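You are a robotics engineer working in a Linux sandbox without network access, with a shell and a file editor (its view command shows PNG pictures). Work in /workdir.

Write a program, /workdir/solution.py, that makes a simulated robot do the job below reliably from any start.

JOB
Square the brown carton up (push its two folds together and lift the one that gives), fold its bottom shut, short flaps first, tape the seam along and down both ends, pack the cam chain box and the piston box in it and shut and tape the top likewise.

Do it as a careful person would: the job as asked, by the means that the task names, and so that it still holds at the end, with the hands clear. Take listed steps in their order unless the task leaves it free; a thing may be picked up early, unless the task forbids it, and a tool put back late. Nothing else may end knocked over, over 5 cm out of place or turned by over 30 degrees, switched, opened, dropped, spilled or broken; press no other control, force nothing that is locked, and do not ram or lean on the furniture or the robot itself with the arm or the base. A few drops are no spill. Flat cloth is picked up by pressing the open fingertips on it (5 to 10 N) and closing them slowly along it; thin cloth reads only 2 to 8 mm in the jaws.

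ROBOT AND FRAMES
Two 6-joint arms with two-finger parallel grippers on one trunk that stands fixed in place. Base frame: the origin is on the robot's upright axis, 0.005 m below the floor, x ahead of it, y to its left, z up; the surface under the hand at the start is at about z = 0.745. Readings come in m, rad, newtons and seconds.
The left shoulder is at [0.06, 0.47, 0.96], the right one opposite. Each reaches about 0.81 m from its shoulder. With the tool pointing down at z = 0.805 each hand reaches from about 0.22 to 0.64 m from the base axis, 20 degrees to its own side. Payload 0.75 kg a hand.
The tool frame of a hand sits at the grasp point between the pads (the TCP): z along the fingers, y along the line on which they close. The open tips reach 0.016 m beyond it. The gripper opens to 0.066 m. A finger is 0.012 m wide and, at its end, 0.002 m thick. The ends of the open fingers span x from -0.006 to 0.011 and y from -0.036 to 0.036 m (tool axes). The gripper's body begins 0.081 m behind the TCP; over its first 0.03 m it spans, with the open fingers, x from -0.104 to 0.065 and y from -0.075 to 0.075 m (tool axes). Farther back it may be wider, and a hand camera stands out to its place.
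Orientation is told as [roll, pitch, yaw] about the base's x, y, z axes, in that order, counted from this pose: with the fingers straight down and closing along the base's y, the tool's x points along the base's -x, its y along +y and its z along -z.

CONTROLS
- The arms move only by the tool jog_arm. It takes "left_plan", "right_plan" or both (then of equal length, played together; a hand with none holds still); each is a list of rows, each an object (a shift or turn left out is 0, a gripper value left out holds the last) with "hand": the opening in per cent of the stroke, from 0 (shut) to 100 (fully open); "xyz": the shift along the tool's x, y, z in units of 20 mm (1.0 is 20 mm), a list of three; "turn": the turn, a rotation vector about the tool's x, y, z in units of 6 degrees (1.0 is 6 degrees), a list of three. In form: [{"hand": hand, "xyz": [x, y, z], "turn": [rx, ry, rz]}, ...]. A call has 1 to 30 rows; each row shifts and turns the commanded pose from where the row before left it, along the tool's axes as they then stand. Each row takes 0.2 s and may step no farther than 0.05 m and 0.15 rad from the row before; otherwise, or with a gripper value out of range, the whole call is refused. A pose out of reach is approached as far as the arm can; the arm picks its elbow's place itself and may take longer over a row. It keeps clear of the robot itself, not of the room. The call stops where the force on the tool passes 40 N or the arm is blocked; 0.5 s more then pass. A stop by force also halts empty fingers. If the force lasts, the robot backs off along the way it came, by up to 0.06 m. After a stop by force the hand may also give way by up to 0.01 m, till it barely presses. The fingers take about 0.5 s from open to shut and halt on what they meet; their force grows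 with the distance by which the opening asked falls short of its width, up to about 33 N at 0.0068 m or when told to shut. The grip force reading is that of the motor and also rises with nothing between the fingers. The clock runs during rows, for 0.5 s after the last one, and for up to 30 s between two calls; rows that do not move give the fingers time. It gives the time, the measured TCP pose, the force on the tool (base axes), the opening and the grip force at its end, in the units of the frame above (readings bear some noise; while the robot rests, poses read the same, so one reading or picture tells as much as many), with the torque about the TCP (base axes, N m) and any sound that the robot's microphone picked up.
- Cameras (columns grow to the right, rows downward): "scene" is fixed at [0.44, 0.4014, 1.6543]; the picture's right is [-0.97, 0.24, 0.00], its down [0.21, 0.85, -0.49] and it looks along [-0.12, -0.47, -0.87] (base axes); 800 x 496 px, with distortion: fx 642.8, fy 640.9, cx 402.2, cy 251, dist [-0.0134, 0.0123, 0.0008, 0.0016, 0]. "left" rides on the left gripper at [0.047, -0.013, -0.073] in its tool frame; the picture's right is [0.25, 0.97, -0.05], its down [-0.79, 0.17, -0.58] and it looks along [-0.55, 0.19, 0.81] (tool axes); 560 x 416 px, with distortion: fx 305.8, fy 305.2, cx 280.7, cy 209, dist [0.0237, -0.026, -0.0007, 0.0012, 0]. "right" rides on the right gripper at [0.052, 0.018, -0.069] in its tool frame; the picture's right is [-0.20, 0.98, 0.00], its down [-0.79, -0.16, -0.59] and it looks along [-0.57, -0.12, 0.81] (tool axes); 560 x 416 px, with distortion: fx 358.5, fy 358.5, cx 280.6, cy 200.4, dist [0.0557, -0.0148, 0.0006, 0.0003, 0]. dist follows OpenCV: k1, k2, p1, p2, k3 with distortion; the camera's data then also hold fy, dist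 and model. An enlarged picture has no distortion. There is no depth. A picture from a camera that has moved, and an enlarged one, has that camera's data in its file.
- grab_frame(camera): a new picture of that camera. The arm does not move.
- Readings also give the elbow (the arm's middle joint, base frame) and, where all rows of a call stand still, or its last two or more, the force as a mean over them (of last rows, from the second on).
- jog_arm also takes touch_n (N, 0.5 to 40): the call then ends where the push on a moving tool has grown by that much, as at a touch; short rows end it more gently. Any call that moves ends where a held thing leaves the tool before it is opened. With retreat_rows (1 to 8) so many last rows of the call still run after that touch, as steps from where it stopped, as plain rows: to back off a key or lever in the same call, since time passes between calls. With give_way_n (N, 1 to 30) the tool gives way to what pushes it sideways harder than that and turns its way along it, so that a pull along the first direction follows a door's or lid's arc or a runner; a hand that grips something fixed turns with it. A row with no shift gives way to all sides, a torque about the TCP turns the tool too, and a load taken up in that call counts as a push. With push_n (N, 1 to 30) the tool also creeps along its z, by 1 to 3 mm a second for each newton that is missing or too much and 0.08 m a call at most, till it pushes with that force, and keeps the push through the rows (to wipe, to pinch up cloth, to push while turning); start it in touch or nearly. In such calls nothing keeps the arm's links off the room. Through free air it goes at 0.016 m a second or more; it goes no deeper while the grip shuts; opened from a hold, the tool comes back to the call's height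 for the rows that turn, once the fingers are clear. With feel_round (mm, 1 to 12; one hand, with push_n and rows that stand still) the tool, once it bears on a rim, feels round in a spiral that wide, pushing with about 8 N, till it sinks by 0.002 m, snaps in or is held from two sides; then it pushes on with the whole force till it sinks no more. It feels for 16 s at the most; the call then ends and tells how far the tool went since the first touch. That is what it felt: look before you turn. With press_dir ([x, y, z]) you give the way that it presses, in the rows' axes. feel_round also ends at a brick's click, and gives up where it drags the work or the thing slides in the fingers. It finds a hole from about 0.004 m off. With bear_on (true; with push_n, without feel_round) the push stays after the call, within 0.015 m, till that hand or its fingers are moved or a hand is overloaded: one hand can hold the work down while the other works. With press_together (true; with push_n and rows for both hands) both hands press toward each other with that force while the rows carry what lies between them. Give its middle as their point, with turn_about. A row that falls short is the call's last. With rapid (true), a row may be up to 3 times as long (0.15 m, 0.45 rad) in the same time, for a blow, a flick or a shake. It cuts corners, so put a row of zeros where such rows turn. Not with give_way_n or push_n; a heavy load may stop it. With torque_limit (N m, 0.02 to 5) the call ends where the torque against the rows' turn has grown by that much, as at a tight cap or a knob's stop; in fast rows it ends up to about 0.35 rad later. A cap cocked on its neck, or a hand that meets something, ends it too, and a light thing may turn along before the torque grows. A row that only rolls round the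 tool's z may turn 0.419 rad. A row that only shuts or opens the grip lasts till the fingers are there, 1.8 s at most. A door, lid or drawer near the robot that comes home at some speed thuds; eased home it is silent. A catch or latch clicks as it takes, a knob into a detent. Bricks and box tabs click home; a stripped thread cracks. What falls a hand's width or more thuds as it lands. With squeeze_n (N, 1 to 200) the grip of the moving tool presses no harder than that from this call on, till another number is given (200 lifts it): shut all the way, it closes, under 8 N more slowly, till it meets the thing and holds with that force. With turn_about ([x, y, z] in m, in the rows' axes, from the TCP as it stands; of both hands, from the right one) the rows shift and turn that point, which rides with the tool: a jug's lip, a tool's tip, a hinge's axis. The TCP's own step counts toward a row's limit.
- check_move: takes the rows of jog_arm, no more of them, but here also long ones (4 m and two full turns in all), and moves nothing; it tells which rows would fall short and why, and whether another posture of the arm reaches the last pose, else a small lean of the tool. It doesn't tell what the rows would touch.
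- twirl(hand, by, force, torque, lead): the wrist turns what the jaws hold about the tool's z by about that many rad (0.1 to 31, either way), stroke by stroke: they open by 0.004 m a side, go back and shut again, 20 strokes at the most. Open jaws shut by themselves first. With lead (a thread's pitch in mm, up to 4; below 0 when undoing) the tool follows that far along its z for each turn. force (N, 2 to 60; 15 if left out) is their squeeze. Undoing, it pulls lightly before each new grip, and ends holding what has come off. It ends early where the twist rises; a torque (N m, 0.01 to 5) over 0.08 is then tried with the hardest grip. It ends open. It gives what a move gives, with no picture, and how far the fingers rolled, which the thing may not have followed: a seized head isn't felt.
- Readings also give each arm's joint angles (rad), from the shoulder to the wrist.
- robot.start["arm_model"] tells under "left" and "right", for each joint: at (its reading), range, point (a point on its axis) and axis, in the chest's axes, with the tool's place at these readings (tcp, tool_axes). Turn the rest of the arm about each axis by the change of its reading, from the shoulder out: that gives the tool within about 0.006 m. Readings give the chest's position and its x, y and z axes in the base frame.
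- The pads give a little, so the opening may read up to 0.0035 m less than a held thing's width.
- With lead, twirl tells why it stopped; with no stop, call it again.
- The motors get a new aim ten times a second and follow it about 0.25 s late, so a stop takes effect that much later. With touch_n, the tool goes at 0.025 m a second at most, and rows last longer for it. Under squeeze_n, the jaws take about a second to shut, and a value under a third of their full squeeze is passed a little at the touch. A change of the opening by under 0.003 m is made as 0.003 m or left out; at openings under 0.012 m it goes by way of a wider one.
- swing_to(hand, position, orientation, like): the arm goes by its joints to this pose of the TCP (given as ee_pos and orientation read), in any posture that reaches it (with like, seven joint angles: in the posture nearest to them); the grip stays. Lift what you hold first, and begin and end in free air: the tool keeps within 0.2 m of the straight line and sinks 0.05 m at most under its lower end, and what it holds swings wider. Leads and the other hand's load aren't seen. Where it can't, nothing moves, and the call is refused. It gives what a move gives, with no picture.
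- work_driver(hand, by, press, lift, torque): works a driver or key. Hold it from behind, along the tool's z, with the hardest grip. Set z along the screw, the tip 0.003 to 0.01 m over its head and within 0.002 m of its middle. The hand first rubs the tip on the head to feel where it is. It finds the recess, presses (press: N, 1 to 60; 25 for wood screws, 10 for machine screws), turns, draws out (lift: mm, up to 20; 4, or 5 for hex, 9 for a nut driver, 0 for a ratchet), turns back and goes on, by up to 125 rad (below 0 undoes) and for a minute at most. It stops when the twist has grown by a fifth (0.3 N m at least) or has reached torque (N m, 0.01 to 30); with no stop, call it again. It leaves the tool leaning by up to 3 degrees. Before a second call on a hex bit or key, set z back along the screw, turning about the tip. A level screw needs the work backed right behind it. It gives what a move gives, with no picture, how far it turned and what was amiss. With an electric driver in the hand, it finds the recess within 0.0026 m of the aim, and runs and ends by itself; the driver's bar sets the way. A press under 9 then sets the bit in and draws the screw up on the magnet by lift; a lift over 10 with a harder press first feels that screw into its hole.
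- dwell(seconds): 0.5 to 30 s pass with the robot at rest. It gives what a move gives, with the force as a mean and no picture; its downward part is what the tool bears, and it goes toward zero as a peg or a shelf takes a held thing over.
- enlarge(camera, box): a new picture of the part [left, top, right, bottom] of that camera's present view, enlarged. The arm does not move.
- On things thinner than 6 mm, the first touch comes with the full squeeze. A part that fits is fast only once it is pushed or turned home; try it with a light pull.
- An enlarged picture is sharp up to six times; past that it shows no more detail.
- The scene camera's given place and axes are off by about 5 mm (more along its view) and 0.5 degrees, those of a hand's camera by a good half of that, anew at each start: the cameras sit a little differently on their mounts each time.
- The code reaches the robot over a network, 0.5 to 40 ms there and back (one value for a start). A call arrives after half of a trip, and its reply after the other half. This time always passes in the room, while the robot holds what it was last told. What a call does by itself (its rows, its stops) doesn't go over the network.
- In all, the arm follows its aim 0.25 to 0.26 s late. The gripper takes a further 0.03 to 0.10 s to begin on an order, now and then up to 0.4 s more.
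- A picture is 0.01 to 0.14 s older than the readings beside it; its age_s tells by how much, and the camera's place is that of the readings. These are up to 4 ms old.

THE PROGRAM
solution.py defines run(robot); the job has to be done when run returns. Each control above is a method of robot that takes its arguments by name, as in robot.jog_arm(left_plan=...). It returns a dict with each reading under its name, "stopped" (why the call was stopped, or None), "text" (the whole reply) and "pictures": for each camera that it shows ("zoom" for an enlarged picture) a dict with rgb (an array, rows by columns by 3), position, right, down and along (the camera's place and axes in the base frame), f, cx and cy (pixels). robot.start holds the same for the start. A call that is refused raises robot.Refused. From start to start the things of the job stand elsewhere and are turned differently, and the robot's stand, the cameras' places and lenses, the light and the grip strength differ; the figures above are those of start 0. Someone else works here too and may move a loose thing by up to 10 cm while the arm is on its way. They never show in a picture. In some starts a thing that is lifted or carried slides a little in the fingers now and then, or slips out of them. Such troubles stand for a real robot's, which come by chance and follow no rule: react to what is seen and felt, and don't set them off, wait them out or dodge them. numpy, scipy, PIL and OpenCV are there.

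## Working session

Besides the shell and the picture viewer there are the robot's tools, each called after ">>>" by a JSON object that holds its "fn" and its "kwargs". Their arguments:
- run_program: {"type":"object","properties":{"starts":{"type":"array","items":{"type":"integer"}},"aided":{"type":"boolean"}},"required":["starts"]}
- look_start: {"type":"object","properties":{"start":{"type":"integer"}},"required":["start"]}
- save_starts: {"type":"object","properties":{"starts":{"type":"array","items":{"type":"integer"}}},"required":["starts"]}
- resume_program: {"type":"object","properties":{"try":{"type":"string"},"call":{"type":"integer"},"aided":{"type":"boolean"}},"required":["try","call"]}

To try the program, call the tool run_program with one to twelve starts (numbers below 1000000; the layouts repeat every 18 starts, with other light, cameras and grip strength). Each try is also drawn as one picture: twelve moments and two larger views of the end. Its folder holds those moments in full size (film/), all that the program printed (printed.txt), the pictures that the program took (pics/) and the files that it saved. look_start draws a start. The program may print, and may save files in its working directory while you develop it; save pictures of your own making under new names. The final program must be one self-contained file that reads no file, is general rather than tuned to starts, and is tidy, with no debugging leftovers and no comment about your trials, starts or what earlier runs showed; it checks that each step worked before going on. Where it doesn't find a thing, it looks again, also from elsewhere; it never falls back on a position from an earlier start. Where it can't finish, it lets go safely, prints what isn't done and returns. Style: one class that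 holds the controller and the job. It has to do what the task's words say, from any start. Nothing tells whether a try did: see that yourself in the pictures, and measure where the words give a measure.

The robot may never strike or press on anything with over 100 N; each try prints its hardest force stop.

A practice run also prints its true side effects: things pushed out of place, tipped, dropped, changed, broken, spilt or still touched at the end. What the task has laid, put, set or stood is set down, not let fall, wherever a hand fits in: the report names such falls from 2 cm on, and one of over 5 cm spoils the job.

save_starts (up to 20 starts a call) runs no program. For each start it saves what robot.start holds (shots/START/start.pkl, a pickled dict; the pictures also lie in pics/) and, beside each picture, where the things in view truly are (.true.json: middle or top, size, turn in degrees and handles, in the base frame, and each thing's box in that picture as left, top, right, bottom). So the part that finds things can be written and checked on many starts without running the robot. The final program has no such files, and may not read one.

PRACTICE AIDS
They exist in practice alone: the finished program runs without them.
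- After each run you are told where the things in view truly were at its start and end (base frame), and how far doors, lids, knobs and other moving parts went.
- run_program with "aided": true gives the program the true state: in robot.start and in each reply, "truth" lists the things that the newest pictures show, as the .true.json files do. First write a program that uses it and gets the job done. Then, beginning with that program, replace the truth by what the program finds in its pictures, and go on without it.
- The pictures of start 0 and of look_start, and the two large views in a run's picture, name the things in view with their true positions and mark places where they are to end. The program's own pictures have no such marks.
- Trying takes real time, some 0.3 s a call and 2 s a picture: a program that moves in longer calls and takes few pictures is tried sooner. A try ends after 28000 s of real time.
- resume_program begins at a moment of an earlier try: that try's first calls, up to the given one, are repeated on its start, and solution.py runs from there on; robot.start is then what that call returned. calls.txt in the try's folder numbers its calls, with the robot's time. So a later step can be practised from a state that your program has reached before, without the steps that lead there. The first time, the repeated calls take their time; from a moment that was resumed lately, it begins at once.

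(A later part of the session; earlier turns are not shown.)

```bash
cd /workdir && sed -n 341,673p parts/30_job.py
```

```text
            return tip_at(point - inward * HALF_LENGTH, rot(-axes[:, 0] * roll * DEG) @ frame(toward(inward, -Z, 6), -Z)), inward

        turned = posture, 90, self.folds[::-1] if posture == "lying" else self.folds
        self.doubts = [self.carton_state(), turned]
        self.clamp_and_move(clamp, [(0, False), *[(share, True) for share in np.linspace(0, 1, 10)], (1, False)], force=8)
        self.posture, self.corner, self.folds = self.doubts.pop()
        self.place_carton(end, rot(Z * yaw) @ X)
        self.find("carton")

    # ------------------------------------------------------------------------------ flaps
    def on_flap(self, inward, hinge, angle, radius, rotation):
        """The pose with the fingertips on the outside of a flap that is folded by this angle."""
        return tip_at(self.middle + hinge + radius * toward(Z, inward, angle) + 0.003 * toward(-inward, Z, angle), rotation)

    def on_lid(self, along, across, height, rotation):
        return tip_at(self.middle + along * self.u + across * self.v + (HALF_HEIGHT + height) * Z, rotation)

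    def fold_short_flaps(self):
        """Folds both at once, so that the pushes cancel, and far past level, since card springs back."""

        def push(hand, angle, radius=0.05):
            inward = SIDE[hand] * self.u
            rotation = frame(toward(inward, -Z, np.interp(angle, (0, 150), (60, 78))), -self.u)
            return self.on_flap(inward, 0.047 * Z - 0.1215 * inward, angle, radius, rotation)

        ways = {hand: [push(hand, -30, 0.06)] + [push(hand, angle) for angle in np.linspace(0, 150, 12)] for hand in HANDS}
        for hand in HANDS:
            self.travel(hand, ways[hand], grip=100)
        self.confirm("carton", HANDS)
        self.doubts = [self.carton_state(), (self.posture, self.corner, np.array([(0, 45, 0, 45), self.folds[1]]))]
        self.folds[0, 1::2] = 88
        self.move(ways, step=0.007)
        self.dwell(25)
        self.move({hand: way[-2:5:-1] + [shifted(way[6], 0.07 * Z), shifted(way[6], 0.1 * Z + 0.06 * level(SHOULDER[hand] - self.middle))]
                   for hand, way in ways.items()}, step=0.01)
        self.find("carton")

    def fold_long_flaps(self):
        """Folds both at once and leaves the left hand holding them down, a finger on each."""
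        u, v = self.u, self.v
        rotation = {"left": frame(0.45 * u - 0.5 * v - 0.75 * Z, -Z), "right": frame(toward(v, -Z, 38), -Z)}
        along = {"left": -0.01, "right": 0.005}
        ways = {hand: [self.on_flap(-SIDE[hand] * v, 0.05 * Z + SIDE[hand] * 0.087 * v + along[hand] * u, angle, 0.06, rotation[hand])
                       for angle in (-35, *np.linspace(-10, 91, 8))] for hand in HANDS}
        self.travel("left", ways["left"], grip=0)
        self.travel("right", ways["right"], grip=100)
        self.confirm("carton", HANDS)
        self.move(ways, step=0.007)
        self.dwell(25)
        astride = frame(toward(-Z, toward(u, -v, 25), 45), -Z)
        self.move_to("left", *ways["left"][-2:3:-1], step=0.01)
        self.move_to("left", self.on_lid(-0.085, 0.04, 0.09, astride))
        self.move_to("left", self.on_lid(-0.085, 0.015, 0.075, astride), grip=100, step=0.005)
        self.move_to("left", self.on_lid(-0.085, 0, 0.03, astride), self.on_lid(-0.085, 0, -0.018, astride), step=0.006)
        self.move_by("right", 0.05 * Z - 0.03 * v + 0.02 * u)
        self.folds[0] = 90
        self.place_carton(self.middle, u)
        views = self.look("right", self.middle + 0.2 * u - 0.16 * v + 0.3 * Z, self.middle) + [self.snap("left"), self.snap("scene")]
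        if not self.note("carton", views) or self.folds[0, ::2].min() < 80:
            raise RuntimeError("the long flaps are not down")

    # ------------------------------------------------------------------------------ tape
    def gun_rotation(self, ahead, lean):
        """The hand's rotation with the gun nose down, its handle leaning so many degrees ahead."""
        return frame(np.cross(Z, ahead), toward(-Z, -ahead, lean)) @ self.gun_in_hand[1].T

    def gun_way(self, block):
        """The hand's way from the lying gun's handle till it stands on its nose; lifted level it would turn in the jaws."""
        middle, axes, _ = block
        tcp = middle + axes @ GUN_GRIP
        aside = unit(level(tcp - SHOULDER["right"])) * (8 * DEG + self.offset["right"][3])  # spares the forearm's stop
        grasp = tcp, rot(aside) @ axes @ GUN_IN_TOOL
        inside = (rot(Y * (aside @ axes[:, 1])) @ GUN_IN_TOOL).T
        self.gun_in_hand = -inside @ GUN_GRIP, inside
        toe = inside @ (GUN_TOE - GUN_GRIP)
        pivot = level(tcp + grasp[1] @ toe) + (self.table + 0.002) * Z
        upright = pivot, self.gun_rotation(rot(Z * 130 * DEG) @ unit(level(pivot - SHOULDER["right"])), 35)
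        return [grasp] + [(pivot - rotation @ toe, rotation) for _, rotation in between(grasp, upright, 10)]

    def take_gun(self):
        self.find("gun", hands=("right",))
        way_home, way = self.gun_way(self.gun_home), self.gun_way(self.blocks["gun"])
        inside = self.gun_in_hand[1]
        self.travel("right", [shifted(way[0], 0.08 * Z), *way], grip=80, wrist=-1)
        self.move_to("right", shifted(way[0], 0.043 * Z))
        self.confirm("gun", ["right"])
        self.ease_down("right", way[0])
        self.grip("right", 0)
        if abs(self.opening("right") - 2 * HANDLE_HALF[1]) > 0.005:
            self.grip("right", 100)
            raise RuntimeError("the fingers missed the gun's handle")
        del self.blocks["gun"]
        self.carried["right"] = "gun", self.gun_home, way_home
        self.move_to("right", *way[1:])
        self.load["right"] = 0.26, inside @ (0.02 * X - GUN_GRIP)
        cover = [(ROLL, 0.06), (ROLLER, 0.03), (vec(0.09, -0.03, 0), 0.035), (GUN_GRIP - 0.05 * X, 0.025), (GUN_GRIP - 0.09 * X, 0.025)]
        self.held["right"] = np.array([[*inside @ (place - GUN_GRIP), radius] for place, radius in cover])
        self.move_by("right", 0.08 * Z)

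    def put_gun_back(self):
        way = self.carried["right"][2][::-1]
        self.travel("right", [shifted(way[0], 0.08 * Z), *way], wrist=-1)
        self.move_to("right", way[0], step=0.01)
        self.load["right"] = 0, np.zeros(3)
        self.move_to("right", *way[1:])
        self.release("right")
        self.move_by("right", 0.08 * Z)

    def roller_in_hand(self):
        return self.gun_in_hand[0] + self.gun_in_hand[1] @ ROLLER

    def rolling(self, along, down, facing, lean, force=0, gap=0):
        """The pose with the gun's roller pressing with this force on the carton's outline along the seam.

        The point lies so far along u from the middle and down from the lid. The surface there faces so many
        degrees from up toward -u, the way that the gun goes.
        """
        normal, point, inside = toward(Z, -self.u, facing), self.roller_in_hand(), self.gun_in_hand[1]
        # If the gun has swerved away from the wrist, the hand makes up for only a part, lest the arm straighten.
        rotation = self.gun_rotation(-self.u, lean) @ rot(-Y * 0.6 * max(inside[2, 0], 0))
        if facing == 90 and lean > 50:  # the wrist is drawn in to spare the shoulder and, low down, lifted clear of the deck
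            rotation = rot(-self.u * np.interp(self.middle[2], (0.783, 0.825), (12, 0)) * DEG) @ rotation @ rot(-Y * 3 * DEG)
        gap += ROLLER_RADIUS + 0.5 * TAPE_HALF * abs(normal @ rotation @ inside[:, 2])
        roller = self.middle + along * self.u + (HALF_HEIGHT - down) * Z + gap * normal
        return pressing(self.base["right"], (roller - rotation @ point, rotation), -force * normal, point)

    def dab(self, place, force):
        """Presses the roller on an end, at a place as rolling takes it, and gives how far down it landed.

        The dab slants downward, since friction then helps the grip. By its miss the next one's aim is corrected.
        """
        along, down, facing, lean = place
        self.sounds = ""
        self.move_to("right", shifted(self.rolling(along, down - 0.006, facing, lean, gap=0.006), -self.miss),
                     shifted(self.rolling(*place, force), -self.miss), step=0.004, turn=0.03)
        self.find_grip()
        position, rotation = self.pose("right")
        miss = position + rotation @ self.roller_in_hand() - self.middle - (HALF_HEIGHT - down) * Z
        self.move_to("right", shifted(self.rolling(*place, gap=0.008), -self.miss), step=0.006)
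        self.miss = np.clip(self.miss + 0.5 * (miss - (miss @ self.u) * self.u), -0.015, 0.015)
        return down - miss[2]

    def dab_end(self, side, lean):
        """Sticks the tape on the far end (side 1) from below or on the near end (-1) from above. Tells whether any stuck.

        Each place is dabbed ever harder till the tape is heard, except by the edge, where it may lie already.
        """
        self.miss, least, most, stuck = -0.005 * Z, 3.5, 7.5, []
        for down in (0.051, 0.031, 0.012)[::side]:
            for force in np.arange(least, most, 0.5)[:None if down > 0.02 else 1]:
                if any(abs(depth - down) < 0.0075 for depth in stuck):
                    break
                depth = self.dab((side * HALF_LENGTH, min(down, 0.049), -side * 90, lean), force)
                if "rip" in self.sounds:
                    least, most, stuck = force, force + 2, stuck + [depth]
        return bool(stuck)

    def roll_on(self, *places):
        """Rolls the tape on along the lid, and presses again where it is not heard to run off."""
        for along in places:
            self.sounds = ""
            for force in (5, 6, 7, 8):
                self.move_to("right", self.rolling(along, 0, 0, 8, force), step=0.004)
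                if "rip" in self.sounds:
                    break
                self.move_to("right", self.rolling(along, 0, 0, 8, gap=0.006), step=0.004)
                self.find_grip()
            else:
                raise RuntimeError("the tape does not stick to the lid")

    def tape_seam(self):
        """Runs the tape up the far end, along the seam and down the near end, and cuts it there."""
        u, v, end, rolling = self.u, self.v, HALF_LENGTH, self.rolling
        # On the ends the gun lies as flat as the room allows: the grip can then press it hardest.
        far, near = np.interp(self.bench_x, BENCH_X, (-40, -56)), np.interp(self.middle[2], (0.783, 0.83), (64, 73))
        self.travel("right", [rolling(end, 0, -60, -30, gap=0.04), rolling(end, 0.04, -90, far, gap=0.012), rolling(0, 0, 0, 0),
                              rolling(-end, 0.04, 90, near, gap=0.012)], wrist=-1)
        self.find_grip()
        self.move_to("right", rolling(end, 0.025, -90, far, gap=0.015), step=0.012)
        if not self.dab_end(1, far):
            raise RuntimeError("the tape does not stick to the far end")
        self.move_to("right", rolling(end, 0, -55, -28, gap=0.012), rolling(end, 0, -20, 0, gap=0.014), step=0.008)
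        self.find_grip()
        self.move_to("right", rolling(end - 0.012, 0, 0, 8, gap=0.006), rolling(end - 0.012, 0, 0, 8, 5), step=0.004, turn=0.03)
        self.find_grip()
        self.roll_on(0.078, 0.044, 0.012)
        beside = frame(0.55 * u - 0.55 * v - 0.63 * Z, -Z)
        self.move_by("left", 0.05 * Z)
        self.move_to("left", shifted(self.aim("left"), 0.11 * v - 0.02 * u), self.on_lid(-0.04, 0.12, 0.035, beside), grip=0)
        self.roll_on(-0.022, -0.055)
        hold = self.on_lid(0.04, 0.058, 0, beside)
        self.move_to("left", shifted(hold, 0.025 * Z))
        self.move_to("left", hold, pressing(self.base["left"], hold, -11 * Z), step=0.006)
        self.roll_on(-0.085, 0.009 - end)
        self.move_to("right", rolling(0.01 - end, 0, 0, 10, gap=0.006), rolling(-end, 0, 30, 35, gap=0.014),
                     rolling(-end, 0, 60, near - 4, gap=0.014), step=0.008)
        self.find_grip()
        self.dab_end(-1, near)
        self.sounds = ""
        self.move_to("right", rolling(-end, 0.03, 90, 42, gap=0.008), step=0.008, turn=0.03)
        for lean in range(39, 23, -3):
            self.find_grip()
            self.move_to("right", rolling(-end, 0.038, 90, lean, 3), step=0.004, turn=0.03)
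            if "snap" in self.sounds:
                break
        self.move_to("right", rolling(-end, 0.035, 90, lean, gap=0.025), rolling(-end, 0, 70, 30, gap=0.06), step=0.008)
        self.move_to("left", hold, shifted(hold, 0.035 * Z), step=0.012)

    def shut_and_tape(self):
        self.fold_long_flaps()
        self.take_gun()
        self.tape_seam()
        if not self.attempt(self.put_gun_back):
            self.clear_hands()
        views = self.find("carton")
        for hand in HANDS:
            end = self.middle - SIDE[hand] * HALF_LENGTH * self.u + 0.04 * Z
            views += self.look(hand, end - 0.15 * SIDE[hand] * self.u - 0.04 * self.v + 0.24 * Z, end)
        if (self.tape_shows(views) < 0.1).any():
            raise RuntimeError("the tape does not run all along the seam and down both ends")
        self.taped.add(self.posture)
        self.folds[0] = 90
        self.place_carton(self.middle, self.u)

    # ------------------------------------------------------------------------------ the job
    def stages(self):
        """The job's stages in their order, each a list of steps: its preparations and last its aim.

        A step is what it is called, whether it is done, and what does it.
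        """
        def placing(place, slack):
            return "placing the carton", lambda: self.is_at(*place(), slack), lambda: self.shift_carton(*place())

        def turning(what, posture):
            return what, lambda: self.posture == posture, lambda: self.quarter_turn(posture)

        def parking(name):
            return f"setting the {name} aside", lambda: self.is_aside(self.blocks[name]), self.make_room

        def packing(name, lean):
            yield f"fetching the {name}", lambda: self.is_at_hand(self.blocks[name]), self.make_room
            yield f"packing the {name}", lambda: name in self.packed, lambda: self.pack(name, lean)

        def folding(side):
            return f"folding the {side}'s short flaps", lambda: self.folds[0, 1::2].min() > 82, self.fold_short_flaps

        def taping(side):
            return f"shutting and taping the {side}", lambda: side + " up" in self.taped, self.shut_and_tape

        flat = "placing the flat carton", lambda: self.corner > 5 or self.is_at(self.open_place(), -90 * DEG, 0.02), self.drag_flat
        return [[("finding the things", lambda: self.bench_x is not None, self.survey)],
                [parking("piston box"), parking("cam chain box"), flat, ("squaring the carton up", lambda: self.corner > 70, self.square_up)],
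                [turning("standing it bottom up", "bottom up")],
                [folding("bottom")],
                [folding("bottom"), placing(self.work_place, 0.012), taping("bottom")],
                [placing(self.turn_place, 0.025), turning("laying it on its side", "lying")],
                [turning("standing it top up", "top up")],
                [placing(self.work_place, 0.009), *packing("cam chain box", 20)],
                [placing(self.work_place, 0.015), *packing("piston box", -16)],
                [folding("top")],
                [folding("top"), placing(self.work_place, 0.015), taping("top")]]

    def withdraw(self, hand):
        """Backs the hand off the carton or whatever else it is close to."""
        for _ in range(3):
            position, rotation = self.aim(hand)
            if not self.load[hand][0] or (position - self.middle) @ self.u > -HALF_LENGTH:
                break
            upright = self.gun_rotation(-self.u, 25)  # lifted as it lies at the near end, the gun would overstretch the arm
            position = position + (rotation - upright) @ self.roller_in_hand() + 0.015 * (Z - self.u)
            if self.attempt(self.move_to, hand, (position, upright), step=0.008, turn=0.05):
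                break
        position, rotation = self.aim(hand)
        inside = self.posture != "lying" and self.is_over_carton(position)
        back = 0.04 * Z if inside else 0.02 * unit(level(position - self.middle)) if hand in self.carried else -0.035 * rotation[:, 2]
        for shift in (back, *[0.04 * Z] * 5):
            balls = self.arm_balls(hand, self.goal[hand])
            if min(block_distance(balls, block).min() for block in self.blocks.values()) > 0.02 or not self.attempt(self.move_by, hand, shift):
                return

    def set_down(self, hand):
        """Puts what the hand holds back where it was taken."""
        name, _, way = self.carried[hand]
        if self.opening(hand) < 0.01:
            self.release(hand)
        elif name == "gun":
            self.put_gun_back()
        else:
            self.travel(hand, way)
            self.move_to(hand, way[1], step=0.012)
            self.release(hand)
            self.move_to(hand, way[0])

    def clear_hands(self):
        """Leaves the hands empty and out of the way."""
        self.dwell(1)
        self.anchor()
        if self.middle is not None:
            self.withdraw("right")
            self.withdraw("left")
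        for hand in ("left", "right") * 2:
            if hand not in self.carried or self.attempt(self.set_down, hand):
                self.attempt(self.rest, hand)

    def attempt(self, action, *arguments, **options):
        """Runs an action and tells whether it went through."""
        try:
            action(*arguments, **options)
        except (RuntimeError, self.robot.Refused) as trouble:
            print(f"Trouble: {trouble}.")
            return False
        return True

    def work_through(self, steps):
        """Does a stage, starting again from what is seen after any trouble. Tells whether its aim was reached."""
        tries, reached = [0] * len(steps), steps[-1][1]
        while not reached() and tries[-1] < TRIES and not self.carried:
            due = next(k for k, (_, done, _) in enumerate(steps) if tries[k] < TRIES and not done())
            tries[due] += 1
            if not self.attempt(steps[due][2]):
                self.clear_hands()
                if self.bench_x is not None and not any(self.attempt(self.find, "carton") for _ in range(2)):
                    return False
        return reached()

    def run(self):
        left_over = [steps[-1][0] for steps in itertools.dropwhile(self.work_through, self.stages())]
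        self.clear_hands()
        print("Not done: " + "; ".join(left_over) + "." if left_over else "The carton is packed and taped.")


def run(robot):
    CartonPacker(robot).run()
```

>>> {"fn": "run_program", "kwargs": {"starts": [160,161,162,163,164,165,166,167,168,169,171,172]}}

```text
start 160: the program ran to its end; ended at 1486 s after 739 calls; force stops 0; side effects: none; picture: runs/105_start160/film.png
truly, at the start (base frame, m): brown carton middle [0.411, -0.143, 0.75], turned -78.0 degrees; cam chain box middle [0.353, 0.13, 0.761], turned 103.0 degrees; brown carton inside top [0.368, -0.152, 0.837], turned -78.0 degrees; piston box middle [0.489, 0.237, 0.773], turned 22.0 degrees; brown carton left bottom flap middle [0.316, -0.128, 0.757], turned to 0.0 degrees (shut 90.0, open 0.0); brown carton front bottom flap middle [0.32, -0.163, 0.75], turned to 0.0 degrees (shut 90.0, open 0.0); brown carton left wall middle [0.404, -0.108, 0.757], turned to 2.0 degrees (shut 90.0, open 0.0); brown carton back bottom flap middle [0.356, -0.329, 0.76], turned to 0.0 degrees (shut 90.0, open 0.0); brown carton left top flap middle [0.491, -0.089, 0.757], turned to 0.0 degrees (shut 90.0, open 0.0); brown carton front top flap middle [0.503, -0.122, 0.75], turned to 0.0 degrees (shut 90.0, open 0.0); brown carton back wall middle [0.448, -0.309, 0.76], turned to 178.0 degrees (shut 90.0, open 0.0); brown carton back top flap middle [0.539, -0.288, 0.76], turned to 0.0 degrees (shut 90.0, open 0.0)
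truly, at the end (base frame, m): brown carton middle [0.464, -0.019, 0.801], turned -50.0 degrees; red tape gun middle [0.471, -0.513, 0.777], turned -23.0 degrees; blue work t-shirt middle [0.492, -0.756, 0.793], its own corners (two of the hem, then the upper outer ends) [[0.433, -0.846, 0.75], [0.457, -0.818, 0.75], [0.514, -0.859, 0.779], [0.5, -0.856, 0.752]], the middle of its top edge [0.525, -0.699, 0.824], 13% lying open
truly, parts that move: brown carton left bottom flap turns from 90 (shut) to 0 (open) degrees: 0 at the start, 0 to 148.5 on the way, 89.7 at the end; brown carton front bottom flap turns from 90 (shut) to 0 (open) degrees: 0 at the start, 0 to 90.3 on the way, 90 at the end; brown carton left wall turns from 90 (shut) to 0 (open) degrees: 2 at the start, 2 to 132.4 on the way, 88 at the end; brown carton back bottom flap turns from 90 (shut) to 0 (open) degrees: 0 at the start, 0 to 90.3 on the way, 90 at the end; brown carton left top flap turns from 90 (shut) to 0 (open) degrees: 0 at the start, 0 to 154.1 on the way, 94.1 at the end; brown carton front top flap turns from 90 (shut) to 0 (open) degrees: 0 at the start, 0 to 90.4 on the way, 90.4 at the end; brown carton back wall turns from 90 (shut) to 0 (open) degrees: 178 at the start, 47.6 to 178 on the way, 92 at the end; brown carton back top flap turns from 90 (shut) to 0 (open) degrees: 0 at the start, -2.5 to 90.3 on the way, 90.2 at the end
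The carton is packed and taped.

start 161: the program ran to its end; ended at 1521 s after 760 calls; force stops 0; side effects: none; picture: runs/105_start161/film.png
truly, at the start (base frame, m): brown carton middle [0.446, -0.138, 0.732], turned -94.0 degrees; cam chain box middle [0.485, 0.074, 0.743], turned -92.0 degrees; brown carton inside top [0.402, -0.134, 0.818], turned -94.0 degrees; piston box middle [0.594, 0.092, 0.755], turned 120.0 degrees; brown carton back wall middle [0.433, -0.307, 0.742], turned to 178.0 degrees (shut 90.0, open 0.0); brown carton back bottom flap middle [0.34, -0.3, 0.742], turned to 0.0 degrees (shut 90.0, open 0.0); brown carton back top flap middle [0.527, -0.314, 0.742], turned to 0.0 degrees (shut 90.0, open 0.0); brown carton right bottom flap middle [0.341, -0.335, 0.735], turned to -0.0 degrees (shut 90.0, open 0.0); brown carton left wall middle [0.449, -0.103, 0.739], turned to 2.0 degrees (shut 90.0, open 0.0); brown carton front bottom flap middle [0.353, -0.13, 0.732], turned to 0.0 degrees (shut 90.0, open 0.0); brown carton front top flap middle [0.54, -0.145, 0.732], turned to 0.0 degrees (shut 90.0, open 0.0); brown carton left bottom flap middle [0.359, -0.096, 0.739], turned to 0.0 degrees (shut 90.0, open 0.0); brown carton left top flap middle [0.539, -0.11, 0.739], turned to 0.0 degrees (shut 90.0, open 0.0); red tape gun middle [0.399, -0.57, 0.759], turned 6.0 degrees; carton leaflet middle [0.833, -0.325, 0.863], turned -103.0 degrees
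truly, at the end (base frame, m): brown carton middle [0.464, -0.01, 0.782], turned -49.0 degrees; red tape gun middle [0.401, -0.57, 0.759], turned 6.0 degrees
truly, parts that move: brown carton back wall turns from 90 (shut) to 0 (open) degrees: 178 at the start, 48 to 178 on the way, 92.1 at the end; brown carton back bottom flap turns from 90 (shut) to 0 (open) degrees: 0 at the start, 0 to 90.3 on the way, 90 at the end; brown carton back top flap turns from 90 (shut) to 0 (open) degrees: 0 at the start, -3 to 90.3 on the way, 90.2 at the end; brown carton right bottom flap turns from 90 (shut) to 0 (open) degrees: -0 at the start, -0 to 147.7 on the way, 89.7 at the end; brown carton left wall turns from 90 (shut) to 0 (open) degrees: 2 at the start, 2 to 132 on the way, 87.9 at the end; brown carton front bottom flap turns from 90 (shut) to 0 (open) degrees: 0 at the start, 0 to 90.3 on the way, 90 at the end; brown carton front top flap turns from 90 (shut) to 0 (open) degrees: 0 at the start, 0 to 90.3 on the way, 90.3 at the end; brown carton left bottom flap turns from 90 (shut) to 0 (open) degrees: 0 at the start, -0.1 to 150.9 on the way, 89.7 at the end
The carton is packed and taped.

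start 162: the program ran to its end; ended at 1549 s after 794 calls; force stops 0; side effects: none; picture: runs/105_start162/film.png
truly, at the start (base frame, m): brown carton middle [0.364, -0.133, 0.747], turned -97.0 degrees; cam chain box middle [0.354, 0.149, 0.759], turned -94.0 degrees; brown carton inside top [0.32, -0.128, 0.834], turned -97.0 degrees; piston box middle [0.491, 0.141, 0.77], turned 86.0 degrees; brown carton back wall middle [0.345, -0.302, 0.757], turned to 178.0 degrees (shut 90.0, open 0.0); brown carton back top flap middle [0.438, -0.313, 0.757], turned to 0.0 degrees (shut 90.0, open 0.0); brown carton back bottom flap middle [0.251, -0.291, 0.757], turned to 0.0 degrees (shut 90.0, open 0.0); brown carton left wall middle [0.368, -0.098, 0.754], turned to 2.0 degrees (shut 90.0, open 0.0); brown carton front top flap middle [0.458, -0.144, 0.747], turned to 0.0 degrees (shut 90.0, open 0.0); brown carton front bottom flap middle [0.271, -0.122, 0.747], turned to 0.0 degrees (shut 90.0, open 0.0); brown carton left top flap middle [0.458, -0.108, 0.754], turned to 0.0 degrees (shut 90.0, open 0.0); brown carton left bottom flap middle [0.279, -0.087, 0.754], turned to 0.0 degrees (shut 90.0, open 0.0); carton leaflet middle [0.67, -0.22, 0.878], turned -119.0 degrees; red tape gun middle [0.394, -0.51, 0.774], turned 25.0 degrees
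truly, at the end (base frame, m): brown carton middle [0.417, -0.028, 0.798], turned -52.0 degrees; red tape gun middle [0.413, -0.504, 0.774], turned 23.0 degrees; blue work t-shirt middle [0.473, -0.783, 0.791], its own corners (two of the hem, then the upper outer ends) [[0.414, -0.872, 0.747], [0.437, -0.844, 0.747], [0.495, -0.885, 0.776], [0.481, -0.882, 0.749]], the middle of its top edge [0.504, -0.729, 0.824], 12% lying open
truly, parts that move: brown carton back wall turns from 90 (shut) to 0 (open) degrees: 178 at the start, 48 to 178 on the way, 92.1 at the end; brown carton back top flap turns from 90 (shut) to 0 (open) degrees: 0 at the start, -2.3 to 90.3 on the way, 90.2 at the end; brown carton back bottom flap turns from 90 (shut) to 0 (open) degrees: 0 at the start, 0 to 90.3 on the way, 90 at the end; brown carton left wall turns from 90 (shut) to 0 (open) degrees: 2 at the start, 2 to 132 on the way, 87.9 at the end; brown carton front top flap turns from 90 (shut) to 0 (open) degrees: 0 at the start, 0 to 90.3 on the way, 90.3 at the end; brown carton front bottom flap turns from 90 (shut) to 0 (open) degrees: 0 at the start, 0 to 90.3 on the way, 90 at the end; brown carton left top flap turns from 90 (shut) to 0 (open) degrees: 0 at the start, 0 to 151.7 on the way, 92.6 at the end; brown carton left bottom flap turns from 90 (shut) to 0 (open) degrees: 0 at the start, 0 to 149.6 on the way, 89.7 at the end
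The carton is packed and taped.

start 163: the program ran to its end; ended at 1564 s after 801 calls; force stops 0; side effects: none; picture: runs/105_start163/film.png
truly, at the start (base frame, m): brown carton middle [0.497, -0.258, 0.749], turned -125.0 degrees; cam chain box middle [0.376, 0.102, 0.76], turned 91.0 degrees; brown carton inside top [0.461, -0.232, 0.835], turned -125.0 degrees; piston box middle [0.536, 0.017, 0.772], turned 150.0 degrees; brown carton back bottom flap middle [0.322, -0.342, 0.758], turned to 0.0 degrees (shut 90.0, open 0.0); brown carton back wall middle [0.399, -0.397, 0.758], turned to 178.0 degrees (shut 90.0, open 0.0); brown carton left bottom flap middle [0.444, -0.177, 0.755], turned to 0.0 degrees (shut 90.0, open 0.0); brown carton front bottom flap middle [0.42, -0.204, 0.749], turned to 0.0 degrees (shut 90.0, open 0.0); brown carton back top flap middle [0.475, -0.451, 0.758], turned to 0.0 degrees (shut 90.0, open 0.0); brown carton left wall middle [0.517, -0.229, 0.755], turned to 2.0 degrees (shut 90.0, open 0.0); brown carton front top flap middle [0.573, -0.312, 0.749], turned to 0.0 degrees (shut 90.0, open 0.0); brown carton left top flap middle [0.591, -0.282, 0.755], turned to 0.0 degrees (shut 90.0, open 0.0); red tape gun middle [0.448, -0.693, 0.776], turned 27.0 degrees
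truly, at the end (base frame, m): brown carton middle [0.459, -0.016, 0.799], turned -49.0 degrees; red tape gun middle [0.451, -0.693, 0.776], turned 27.0 degrees
truly, parts that move: brown carton back bottom flap turns from 90 (shut) to 0 (open) degrees: 0 at the start, 0 to 90.3 on the way, 90 at the end; brown carton back wall turns from 90 (shut) to 0 (open) degrees: 178 at the start, 48.1 to 178 on the way, 92.2 at the end; brown carton left bottom flap turns from 90 (shut) to 0 (open) degrees: 0 at the start, 0 to 147.5 on the way, 89.7 at the end; brown carton front bottom flap turns from 90 (shut) to 0 (open) degrees: 0 at the start, 0 to 90.3 on the way, 90 at the end; brown carton back top flap turns from 90 (shut) to 0 (open) degrees: 0 at the start, -1.6 to 90.3 on the way, 90.2 at the end; brown carton left wall turns from 90 (shut) to 0 (open) degrees: 2 at the start, 2 to 131.9 on the way, 87.8 at the end; brown carton front top flap turns from 90 (shut) to 0 (open) degrees: 0 at the start, 0 to 90.3 on the way, 90.3 at the end; brown carton left top flap turns from 90 (shut) to 0 (open) degrees: 0 at the start, 0 to 153.6 on the way, 93.8 at the end
The carton is packed and taped.

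start 164: the program ran to its end; ended at 1654 s after 825 calls; force stops 0; side effects: none; picture: runs/105_start164/film.png
truly, at the start (base frame, m): brown carton middle [0.295, -0.158, 0.742], turned -87.0 degrees; cam chain box middle [0.333, 0.177, 0.754], turned -95.0 degrees; brown carton inside top [0.251, -0.161, 0.829], turned -87.0 degrees; piston box middle [0.464, 0.18, 0.765], turned -123.0 degrees; brown carton left wall middle [0.293, -0.123, 0.749], turned to 2.0 degrees (shut 90.0, open 0.0); brown carton left top flap middle [0.383, -0.119, 0.749], turned to 0.0 degrees (shut 90.0, open 0.0); brown carton front top flap middle [0.389, -0.153, 0.742], turned to 0.0 degrees (shut 90.0, open 0.0); brown carton left bottom flap middle [0.204, -0.128, 0.749], turned to 0.0 degrees (shut 90.0, open 0.0); brown carton back wall middle [0.304, -0.328, 0.752], turned to 178.0 degrees (shut 90.0, open 0.0); brown carton back top flap middle [0.398, -0.323, 0.752], turned to 0.0 degrees (shut 90.0, open 0.0); brown carton back bottom flap middle [0.211, -0.333, 0.752], turned to 0.0 degrees (shut 90.0, open 0.0); carton leaflet middle [0.682, -0.118, 0.873], turned -84.0 degrees
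truly, at the end (base frame, m): brown carton middle [0.447, -0.015, 0.793], turned -49.0 degrees; red tape gun middle [0.463, -0.523, 0.769], turned 9.0 degrees; blue work t-shirt middle [0.533, -0.749, 0.786], its own corners (two of the hem, then the upper outer ends) [[0.485, -0.845, 0.742], [0.505, -0.814, 0.742], [0.567, -0.848, 0.771], [0.553, -0.846, 0.744]], the middle of its top edge [0.558, -0.692, 0.819], 12% lying open
truly, parts that move: brown carton left wall turns from 90 (shut) to 0 (open) degrees: 2 at the start, 2 to 128.7 on the way, 87.9 at the end; brown carton left top flap turns from 90 (shut) to 0 (open) degrees: 0 at the start, 0 to 153.1 on the way, 93.6 at the end; brown carton front top flap turns from 90 (shut) to 0 (open) degrees: 0 at the start, 0 to 90.3 on the way, 90.3 at the end; brown carton left bottom flap turns from 90 (shut) to 0 (open) degrees: 0 at the start, 0 to 148.7 on the way, 89.7 at the end; brown carton back wall turns from 90 (shut) to 0 (open) degrees: 178 at the start, 51.3 to 178 on the way, 92.1 at the end; brown carton back top flap turns from 90 (shut) to 0 (open) degrees: 0 at the start, -2.8 to 90.3 on the way, 90.2 at the end; brown carton back bottom flap turns from 90 (shut) to 0 (open) degrees: 0 at the start, 0 to 90.3 on the way, 90 at the end; brown carton front bottom flap turns from 90 (shut) to 0 (open) degrees: 0 at the start, 0 to 90.3 on the way, 90 at the end
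Trouble: the cam chain box is no longer where it was.
Trouble: the cam chain box is out of reach.
The carton is packed and taped.

start 165: the program ran to its end; ended at 1456 s after 708 calls; force stops 0; side effects: none; picture: runs/105_start165/film.png
truly, at the start (base frame, m): brown carton middle [0.43, -0.106, 0.733], turned -80.0 degrees; cam chain box middle [0.368, 0.182, 0.745], turned -74.0 degrees; brown carton inside top [0.386, -0.114, 0.82], turned -80.0 degrees; piston box middle [0.574, 0.228, 0.756], turned -116.0 degrees; brown carton front bottom flap middle [0.338, -0.123, 0.733], turned to 0.0 degrees (shut 90.0, open 0.0); brown carton back bottom flap middle [0.368, -0.29, 0.743], turned to 0.0 degrees (shut 90.0, open 0.0); brown carton left bottom flap middle [0.335, -0.087, 0.74], turned to 0.0 degrees (shut 90.0, open 0.0); brown carton back wall middle [0.46, -0.273, 0.743], turned to 178.0 degrees (shut 90.0, open 0.0); brown carton left wall middle [0.424, -0.071, 0.74], turned to 2.0 degrees (shut 90.0, open 0.0); brown carton right bottom flap middle [0.378, -0.324, 0.736], turned to -0.0 degrees (shut 90.0, open 0.0); brown carton right wall middle [0.466, -0.308, 0.736], turned to 2.0 degrees (shut 90.0, open 0.0); brown carton front top flap middle [0.522, -0.089, 0.733], turned to 0.0 degrees (shut 90.0, open 0.0); brown carton left top flap middle [0.512, -0.056, 0.74], turned to 0.0 degrees (shut 90.0, open 0.0); brown carton back top flap middle [0.552, -0.257, 0.743], turned to 0.0 degrees (shut 90.0, open 0.0); brown carton right top flap middle [0.555, -0.292, 0.736], turned to -0.0 degrees (shut 90.0, open 0.0); red tape gun middle [0.442, -0.512, 0.761], turned 15.0 degrees
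truly, at the end (base frame, m): brown carton middle [0.463, -0.016, 0.784], turned -49.0 degrees; red tape gun middle [0.44, -0.506, 0.761], turned 15.0 degrees
truly, parts that move: brown carton front bottom flap turns from 90 (shut) to 0 (open) degrees: 0 at the start, 0 to 90.4 on the way, 90 at the end; brown carton back bottom flap turns from 90 (shut) to 0 (open) degrees: 0 at the start, 0 to 90.3 on the way, 90 at the end; brown carton left bottom flap turns from 90 (shut) to 0 (open) degrees: 0 at the start, 0 to 151.3 on the way, 89.7 at the end; brown carton back wall turns from 90 (shut) to 0 (open) degrees: 178 at the start, 48.7 to 178 on the way, 91.5 at the end; brown carton left wall turns from 90 (shut) to 0 (open) degrees: 2 at the start, 2 to 131.3 on the way, 88.5 at the end; brown carton right bottom flap turns from 90 (shut) to 0 (open) degrees: -0 at the start, -0 to 147.6 on the way, 89.7 at the end; brown carton right wall turns from 90 (shut) to 0 (open) degrees: 2 at the start, 2 to 131.3 on the way, 88.5 at the end; brown carton front top flap turns from 90 (shut) to 0 (open) degrees: 0 at the start, -0.7 to 90.3 on the way, 90.3 at the end
The carton is packed and taped.

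start 166: the program ran to its end; ended at 1497 s after 742 calls; force stops 0; side effects: none; picture: runs/105_start166/film.png
truly, at the start (base frame, m): brown carton middle [0.372, -0.147, 0.743], turned -98.0 degrees; cam chain box middle [0.385, 0.217, 0.755], turned 124.0 degrees; brown carton inside top [0.328, -0.141, 0.83], turned -98.0 degrees; piston box middle [0.521, 0.166, 0.767], turned 78.0 degrees; brown carton left bottom flap middle [0.288, -0.1, 0.75], turned to 0.0 degrees (shut 90.0, open 0.0); brown carton front bottom flap middle [0.279, -0.134, 0.743], turned to 0.0 degrees (shut 90.0, open 0.0); brown carton left wall middle [0.377, -0.112, 0.75], turned to 2.0 degrees (shut 90.0, open 0.0); brown carton back bottom flap middle [0.255, -0.302, 0.753], turned to 0.0 degrees (shut 90.0, open 0.0); brown carton back wall middle [0.348, -0.315, 0.753], turned to 178.0 degrees (shut 90.0, open 0.0); brown carton left top flap middle [0.466, -0.125, 0.75], turned to 0.0 degrees (shut 90.0, open 0.0); brown carton front top flap middle [0.465, -0.16, 0.743], turned to 0.0 degrees (shut 90.0, open 0.0); brown carton back top flap middle [0.441, -0.329, 0.753], turned to 0.0 degrees (shut 90.0, open 0.0)
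truly, at the end (base frame, m): brown carton middle [0.454, -0.018, 0.794], turned -50.0 degrees; red tape gun middle [0.448, -0.559, 0.771], turned 0.0 degrees; blue work t-shirt middle [0.531, -0.806, 0.787], its own corners (two of the hem, then the upper outer ends) [[0.473, -0.895, 0.743], [0.496, -0.867, 0.743], [0.554, -0.908, 0.772], [0.54, -0.905, 0.745]], the middle of its top edge [0.562, -0.752, 0.82], 12% lying open
truly, parts that move: brown carton left bottom flap turns from 90 (shut) to 0 (open) degrees: 0 at the start, 0 to 149 on the way, 89.7 at the end; brown carton front bottom flap turns from 90 (shut) to 0 (open) degrees: 0 at the start, 0 to 90.3 on the way, 90 at the end; brown carton left wall turns from 90 (shut) to 0 (open) degrees: 2 at the start, 2 to 132.1 on the way, 87.9 at the end; brown carton back bottom flap turns from 90 (shut) to 0 (open) degrees: 0 at the start, 0 to 90.3 on the way, 90 at the end; brown carton back wall turns from 90 (shut) to 0 (open) degrees: 178 at the start, 47.9 to 178 on the way, 92.1 at the end; brown carton left top flap turns from 90 (shut) to 0 (open) degrees: 0 at the start, 0 to 150.1 on the way, 91.7 at the end; brown carton front top flap turns from 90 (shut) to 0 (open) degrees: 0 at the start, -0.1 to 90.3 on the way, 90.3 at the end; brown carton back top flap turns from 90 (shut) to 0 (open) degrees: 0 at the start, -1.6 to 90.3 on the way, 90.2 at the end
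The carton is packed and taped.

start 167: the program ran to its end; ended at 1485 s after 728 calls; force stops 0; side effects: none; picture: runs/105_start167/film.png
truly, at the start (base frame, m): brown carton middle [0.422, -0.101, 0.742], turned -87.0 degrees; cam chain box middle [0.325, 0.145, 0.753], turned 5.0 degrees; brown carton inside top [0.377, -0.103, 0.828], turned -87.0 degrees; piston box middle [0.479, 0.146, 0.764], turned -108.0 degrees; brown carton back wall middle [0.431, -0.271, 0.751], turned to 178.0 degrees (shut 90.0, open 0.0); brown carton right wall middle [0.433, -0.306, 0.745], turned to 2.0 degrees (shut 90.0, open 0.0); brown carton back bottom flap middle [0.337, -0.276, 0.751], turned to 0.0 degrees (shut 90.0, open 0.0); brown carton back top flap middle [0.525, -0.265, 0.751], turned to 0.0 degrees (shut 90.0, open 0.0); brown carton right bottom flap middle [0.343, -0.311, 0.745], turned to -0.0 degrees (shut 90.0, open 0.0); brown carton right top flap middle [0.523, -0.301, 0.745], turned to -0.0 degrees (shut 90.0, open 0.0); brown carton left wall middle [0.42, -0.066, 0.749], turned to 2.0 degrees (shut 90.0, open 0.0); brown carton front bottom flap middle [0.328, -0.106, 0.742], turned to 0.0 degrees (shut 90.0, open 0.0); brown carton front top flap middle [0.515, -0.096, 0.742], turned to 0.0 degrees (shut 90.0, open 0.0); brown carton left bottom flap middle [0.33, -0.071, 0.749], turned to 0.0 degrees (shut 90.0, open 0.0); brown carton left top flap middle [0.509, -0.061, 0.749], turned to 0.0 degrees (shut 90.0, open 0.0); red tape gun middle [0.495, -0.521, 0.769], turned -9.0 degrees
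truly, at the end (base frame, m): brown carton middle [0.462, -0.01, 0.792], turned -48.0 degrees; red tape gun middle [0.494, -0.519, 0.769], turned -9.0 degrees
truly, parts that move: brown carton back wall turns from 90 (shut) to 0 (open) degrees: 178 at the start, 48.8 to 178 on the way, 92.2 at the end; brown carton right wall turns from 90 (shut) to 0 (open) degrees: 2 at the start, 2 to 131.2 on the way, 87.8 at the end; brown carton back bottom flap turns from 90 (shut) to 0 (open) degrees: 0 at the start, 0 to 90.3 on the way, 90 at the end; brown carton back top flap turns from 90 (shut) to 0 (open) degrees: 0 at the start, -1.2 to 90.3 on the way, 90.2 at the end; brown carton right bottom flap turns from 90 (shut) to 0 (open) degrees: -0 at the start, -0 to 147.8 on the way, 89.7 at the end; brown carton right top flap turns from 90 (shut) to 0 (open) degrees: -0 at the start, -0 to 146.3 on the way, 90.1 at the end; brown carton left wall turns from 90 (shut) to 0 (open) degrees: 2 at the start, 2 to 131.2 on the way, 87.8 at the end; brown carton front bottom flap turns from 90 (shut) to 0 (open) degrees: 0 at the start, 0 to 90.3 on the way, 90 at the end
The carton is packed and taped.

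start 168: the program ran to its end; ended at 1467 s after 703 calls; force stops 0; side effects: none; picture: runs/105_start168/film.png
truly, at the start (base frame, m): brown carton middle [0.392, -0.082, 0.745], turned -64.0 degrees; cam chain box middle [0.279, 0.212, 0.757], turned -91.0 degrees; brown carton inside top [0.352, -0.101, 0.831], turned -64.0 degrees; piston box middle [0.379, 0.214, 0.769], turned 114.0 degrees; brown carton left bottom flap middle [0.295, -0.09, 0.752], turned to 0.0 degrees (shut 90.0, open 0.0); brown carton front bottom flap middle [0.307, -0.123, 0.745], turned to 0.0 degrees (shut 90.0, open 0.0); brown carton left wall middle [0.376, -0.05, 0.752], turned to 2.0 degrees (shut 90.0, open 0.0); brown carton back bottom flap middle [0.382, -0.276, 0.754], turned to 0.0 degrees (shut 90.0, open 0.0); brown carton back wall middle [0.467, -0.234, 0.754], turned to 178.0 degrees (shut 90.0, open 0.0); brown carton left top flap middle [0.457, -0.011, 0.752], turned to 0.0 degrees (shut 90.0, open 0.0); brown carton front top flap middle [0.476, -0.04, 0.745], turned to 0.0 degrees (shut 90.0, open 0.0); brown carton back top flap middle [0.551, -0.193, 0.754], turned to 0.0 degrees (shut 90.0, open 0.0); yellow towel middle [0.537, 0.454, 0.775], its own corners [[0.5, 0.445, 0.748], [0.448, 0.373, 0.766], [0.556, 0.338, 0.802], [0.598, 0.571, 0.762]], 26% lying open; blue towel tub middle [0.514, 0.451, 0.771], turned -85.0 degrees
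truly, at the end (base frame, m): brown carton middle [0.462, -0.012, 0.795], turned -48.0 degrees; red tape gun middle [0.464, -0.503, 0.772], turned 9.0 degrees; yellow towel middle [0.537, 0.454, 0.775], its own corners [[0.5, 0.445, 0.748], [0.448, 0.373, 0.766], [0.556, 0.338, 0.802], [0.598, 0.571, 0.762]], 26% lying open; blue towel tub middle [0.514, 0.451, 0.771], turned -85.0 degrees
truly, parts that move: brown carton left bottom flap turns from 90 (shut) to 0 (open) degrees: 0 at the start, 0 to 148.6 on the way, 89.7 at the end; brown carton front bottom flap turns from 90 (shut) to 0 (open) degrees: 0 at the start, 0 to 90.3 on the way, 90 at the end; brown carton left wall turns from 90 (shut) to 0 (open) degrees: 2 at the start, 2 to 130.9 on the way, 88.5 at the end; brown carton back bottom flap turns from 90 (shut) to 0 (open) degrees: 0 at the start, 0 to 90.3 on the way, 90 at the end; brown carton back wall turns from 90 (shut) to 0 (open) degrees: 178 at the start, 49.1 to 178 on the way, 91.5 at the end; brown carton left top flap turns from 90 (shut) to 0 (open) degrees: 0 at the start, 0 to 151.9 on the way, 92.8 at the end; brown carton front top flap turns from 90 (shut) to 0 (open) degrees: 0 at the start, 0 to 90.3 on the way, 90.3 at the end; brown carton back top flap turns from 90 (shut) to 0 (open) degrees: 0 at the start, -1.8 to 90.3 on the way, 90.2 at the end
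The carton is packed and taped.

start 169: the program ran to its end; ended at 1567 s after 795 calls; force stops 0; side effects: none; picture: runs/105_start169/film.png
truly, at the start (base frame, m): brown carton middle [0.41, -0.241, 0.746], turned -112.0 degrees; cam chain box middle [0.371, -0.027, 0.758], turned 129.0 degrees; brown carton inside top [0.369, -0.224, 0.833], turned -112.0 degrees; piston box middle [0.475, -0.024, 0.769], turned -16.0 degrees; brown carton left bottom flap middle [0.339, -0.175, 0.753], turned to 0.0 degrees (shut 90.0, open 0.0); brown carton front bottom flap middle [0.323, -0.206, 0.746], turned to 0.0 degrees (shut 90.0, open 0.0); brown carton back wall middle [0.348, -0.399, 0.756], turned to 178.0 degrees (shut 90.0, open 0.0); brown carton left wall middle [0.423, -0.208, 0.753], turned to 2.0 degrees (shut 90.0, open 0.0); brown carton back top flap middle [0.435, -0.433, 0.756], turned to 0.0 degrees (shut 90.0, open 0.0); brown carton back bottom flap middle [0.26, -0.364, 0.756], turned to 0.0 degrees (shut 90.0, open 0.0); brown carton left top flap middle [0.507, -0.241, 0.753], turned to 0.0 degrees (shut 90.0, open 0.0); brown carton front top flap middle [0.497, -0.275, 0.746], turned to 0.0 degrees (shut 90.0, open 0.0); carton leaflet middle [0.714, -0.404, 0.877], turned -118.0 degrees; red tape gun middle [0.315, -0.707, 0.773], turned -15.0 degrees; blue towel tub middle [0.695, 0.201, 0.774], turned -105.0 degrees; yellow towel middle [0.719, 0.197, 0.777], its own corners [[0.687, 0.214, 0.749], [0.61, 0.144, 0.761], [0.683, 0.16, 0.776], [0.815, 0.284, 0.762]], 21% lying open
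truly, at the end (base frame, m): brown carton middle [0.462, -0.016, 0.797], turned -50.0 degrees; red tape gun middle [0.319, -0.708, 0.773], turned -15.0 degrees
truly, parts that move: brown carton left bottom flap turns from 90 (shut) to 0 (open) degrees: 0 at the start, 0 to 147.9 on the way, 89.7 at the end; brown carton front bottom flap turns from 90 (shut) to 0 (open) degrees: 0 at the start, 0 to 90.3 on the way, 90 at the end; brown carton back wall turns from 90 (shut) to 0 (open) degrees: 178 at the start, 47.8 to 178 on the way, 92.2 at the end; brown carton left wall turns from 90 (shut) to 0 (open) degrees: 2 at the start, 2 to 132.2 on the way, 87.8 at the end; brown carton back top flap turns from 90 (shut) to 0 (open) degrees: 0 at the start, -2.8 to 90.3 on the way, 90.2 at the end; brown carton back bottom flap turns from 90 (shut) to 0 (open) degrees: 0 at the start, 0 to 90.3 on the way, 90 at the end; brown carton left top flap turns from 90 (shut) to 0 (open) degrees: 0 at the start, 0 to 151.4 on the way, 92.4 at the end; brown carton front top flap turns from 90 (shut) to 0 (open) degrees: 0 at the start, 0 to 90.3 on the way, 90.3 at the end
The carton is packed and taped.

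start 171: the program ran to its end; ended at 1566 s after 764 calls; force stops 0; side effects: none; picture: runs/105_start171/film.png
truly, at the start (base frame, m): brown carton middle [0.443, -0.109, 0.743], turned -85.0 degrees; cam chain box middle [0.352, 0.145, 0.755], turned 153.0 degrees; brown carton inside top [0.398, -0.114, 0.83], turned -85.0 degrees; piston box middle [0.432, 0.219, 0.767], turned -69.0 degrees; brown carton front bottom flap middle [0.349, -0.118, 0.743], turned to 0.0 degrees (shut 90.0, open 0.0); brown carton left bottom flap middle [0.35, -0.083, 0.75], turned to 0.0 degrees (shut 90.0, open 0.0); brown carton back bottom flap middle [0.365, -0.287, 0.753], turned to 0.0 degrees (shut 90.0, open 0.0); brown carton left wall middle [0.439, -0.074, 0.75], turned to 2.0 degrees (shut 90.0, open 0.0); brown carton back wall middle [0.458, -0.279, 0.753], turned to 178.0 degrees (shut 90.0, open 0.0); brown carton front top flap middle [0.536, -0.101, 0.743], turned to 0.0 degrees (shut 90.0, open 0.0); brown carton left top flap middle [0.529, -0.066, 0.75], turned to 0.0 degrees (shut 90.0, open 0.0); brown carton back top flap middle [0.552, -0.27, 0.753], turned to 0.0 degrees (shut 90.0, open 0.0); carton leaflet middle [0.755, -0.116, 0.874], turned -91.0 degrees; red tape gun middle [0.58, -0.467, 0.771], turned 12.0 degrees
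truly, at the end (base frame, m): brown carton middle [0.46, -0.012, 0.794], turned -50.0 degrees
truly, parts that move: brown carton front bottom flap turns from 90 (shut) to 0 (open) degrees: 0 at the start, 0 to 90.3 on the way, 90 at the end; brown carton left bottom flap turns from 90 (shut) to 0 (open) degrees: 0 at the start, 0 to 145.7 on the way, 89.7 at the end; brown carton back bottom flap turns from 90 (shut) to 0 (open) degrees: 0 at the start, 0 to 90.3 on the way, 90 at the end; brown carton left wall turns from 90 (shut) to 0 (open) degrees: 2 at the start, 2 to 132 on the way, 87.9 at the end; brown carton back wall turns from 90 (shut) to 0 (open) degrees: 178 at the start, 48 to 178 on the way, 92.1 at the end; brown carton front top flap turns from 90 (shut) to 0 (open) degrees: 0 at the start, 0 to 90.3 on the way, 90.3 at the end; brown carton left top flap turns from 90 (shut) to 0 (open) degrees: 0 at the start, 0 to 152.7 on the way, 93.2 at the end; brown carton back top flap turns from 90 (shut) to 0 (open) degrees: 0 at the start, -1.3 to 90.3 on the way, 90.2 at the end
Trouble: the piston box is no longer where it was.
The carton is packed and taped.

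start 172: the program ran to its end; ended at 1479 s after 754 calls; force stops 0; side effects: none; picture: runs/105_start172/film.png
truly, at the start (base frame, m): brown carton middle [0.312, -0.116, 0.738], turned -95.0 degrees; cam chain box middle [0.375, 0.271, 0.75], turned 168.0 degrees; brown carton inside top [0.267, -0.112, 0.825], turned -95.0 degrees; piston box middle [0.533, 0.183, 0.761], turned -110.0 degrees; brown carton left wall middle [0.315, -0.081, 0.745], turned to 2.0 degrees (shut 90.0, open 0.0); brown carton left top flap middle [0.404, -0.089, 0.745], turned to 0.0 degrees (shut 90.0, open 0.0); brown carton back wall middle [0.297, -0.285, 0.748], turned to 178.0 degrees (shut 90.0, open 0.0); brown carton front top flap middle [0.405, -0.124, 0.738], turned to 0.0 degrees (shut 90.0, open 0.0); brown carton left bottom flap middle [0.225, -0.073, 0.745], turned to 0.0 degrees (shut 90.0, open 0.0); brown carton front bottom flap middle [0.218, -0.108, 0.738], turned to 0.0 degrees (shut 90.0, open 0.0); brown carton back top flap middle [0.391, -0.293, 0.748], turned to 0.0 degrees (shut 90.0, open 0.0); brown carton back bottom flap middle [0.204, -0.277, 0.748], turned to 0.0 degrees (shut 90.0, open 0.0); carton leaflet middle [0.66, -0.109, 0.869], turned -98.0 degrees; red tape gun middle [0.374, -0.474, 0.765], turned -24.0 degrees
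truly, at the end (base frame, m): brown carton middle [0.408, -0.036, 0.789], turned -53.0 degrees; blue work t-shirt middle [0.418, -0.724, 0.779], its own corners (two of the hem, then the upper outer ends) [[0.355, -0.811, 0.738], [0.379, -0.785, 0.738], [0.434, -0.827, 0.765], [0.422, -0.824, 0.74]], the middle of its top edge [0.453, -0.662, 0.803], 13% lying open; red tape gun middle [0.377, -0.478, 0.765], turned -24.0 degrees
truly, parts that move: brown carton left wall turns from 90 (shut) to 0 (open) degrees: 2 at the start, 2 to 131.9 on the way, 87.9 at the end; brown carton left top flap turns from 90 (shut) to 0 (open) degrees: 0 at the start, 0 to 152.4 on the way, 93.1 at the end; brown carton back wall turns from 90 (shut) to 0 (open) degrees: 178 at the start, 48.1 to 178 on the way, 92.1 at the end; brown carton front top flap turns from 90 (shut) to 0 (open) degrees: 0 at the start, 0 to 90.3 on the way, 90.3 at the end; brown carton left bottom flap turns from 90 (shut) to 0 (open) degrees: 0 at the start, 0 to 151.6 on the way, 89.7 at the end; brown carton front bottom flap turns from 90 (shut) to 0 (open) degrees: 0 at the start, 0 to 90.3 on the way, 90 at the end; brown carton back top flap turns from 90 (shut) to 0 (open) degrees: 0 at the start, -3.1 to 90.3 on the way, 90.2 at the end; brown carton back bottom flap turns from 90 (shut) to 0 (open) degrees: 0 at the start, 0 to 90.3 on the way, 90 at the end
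The carton is packed and taped.
```

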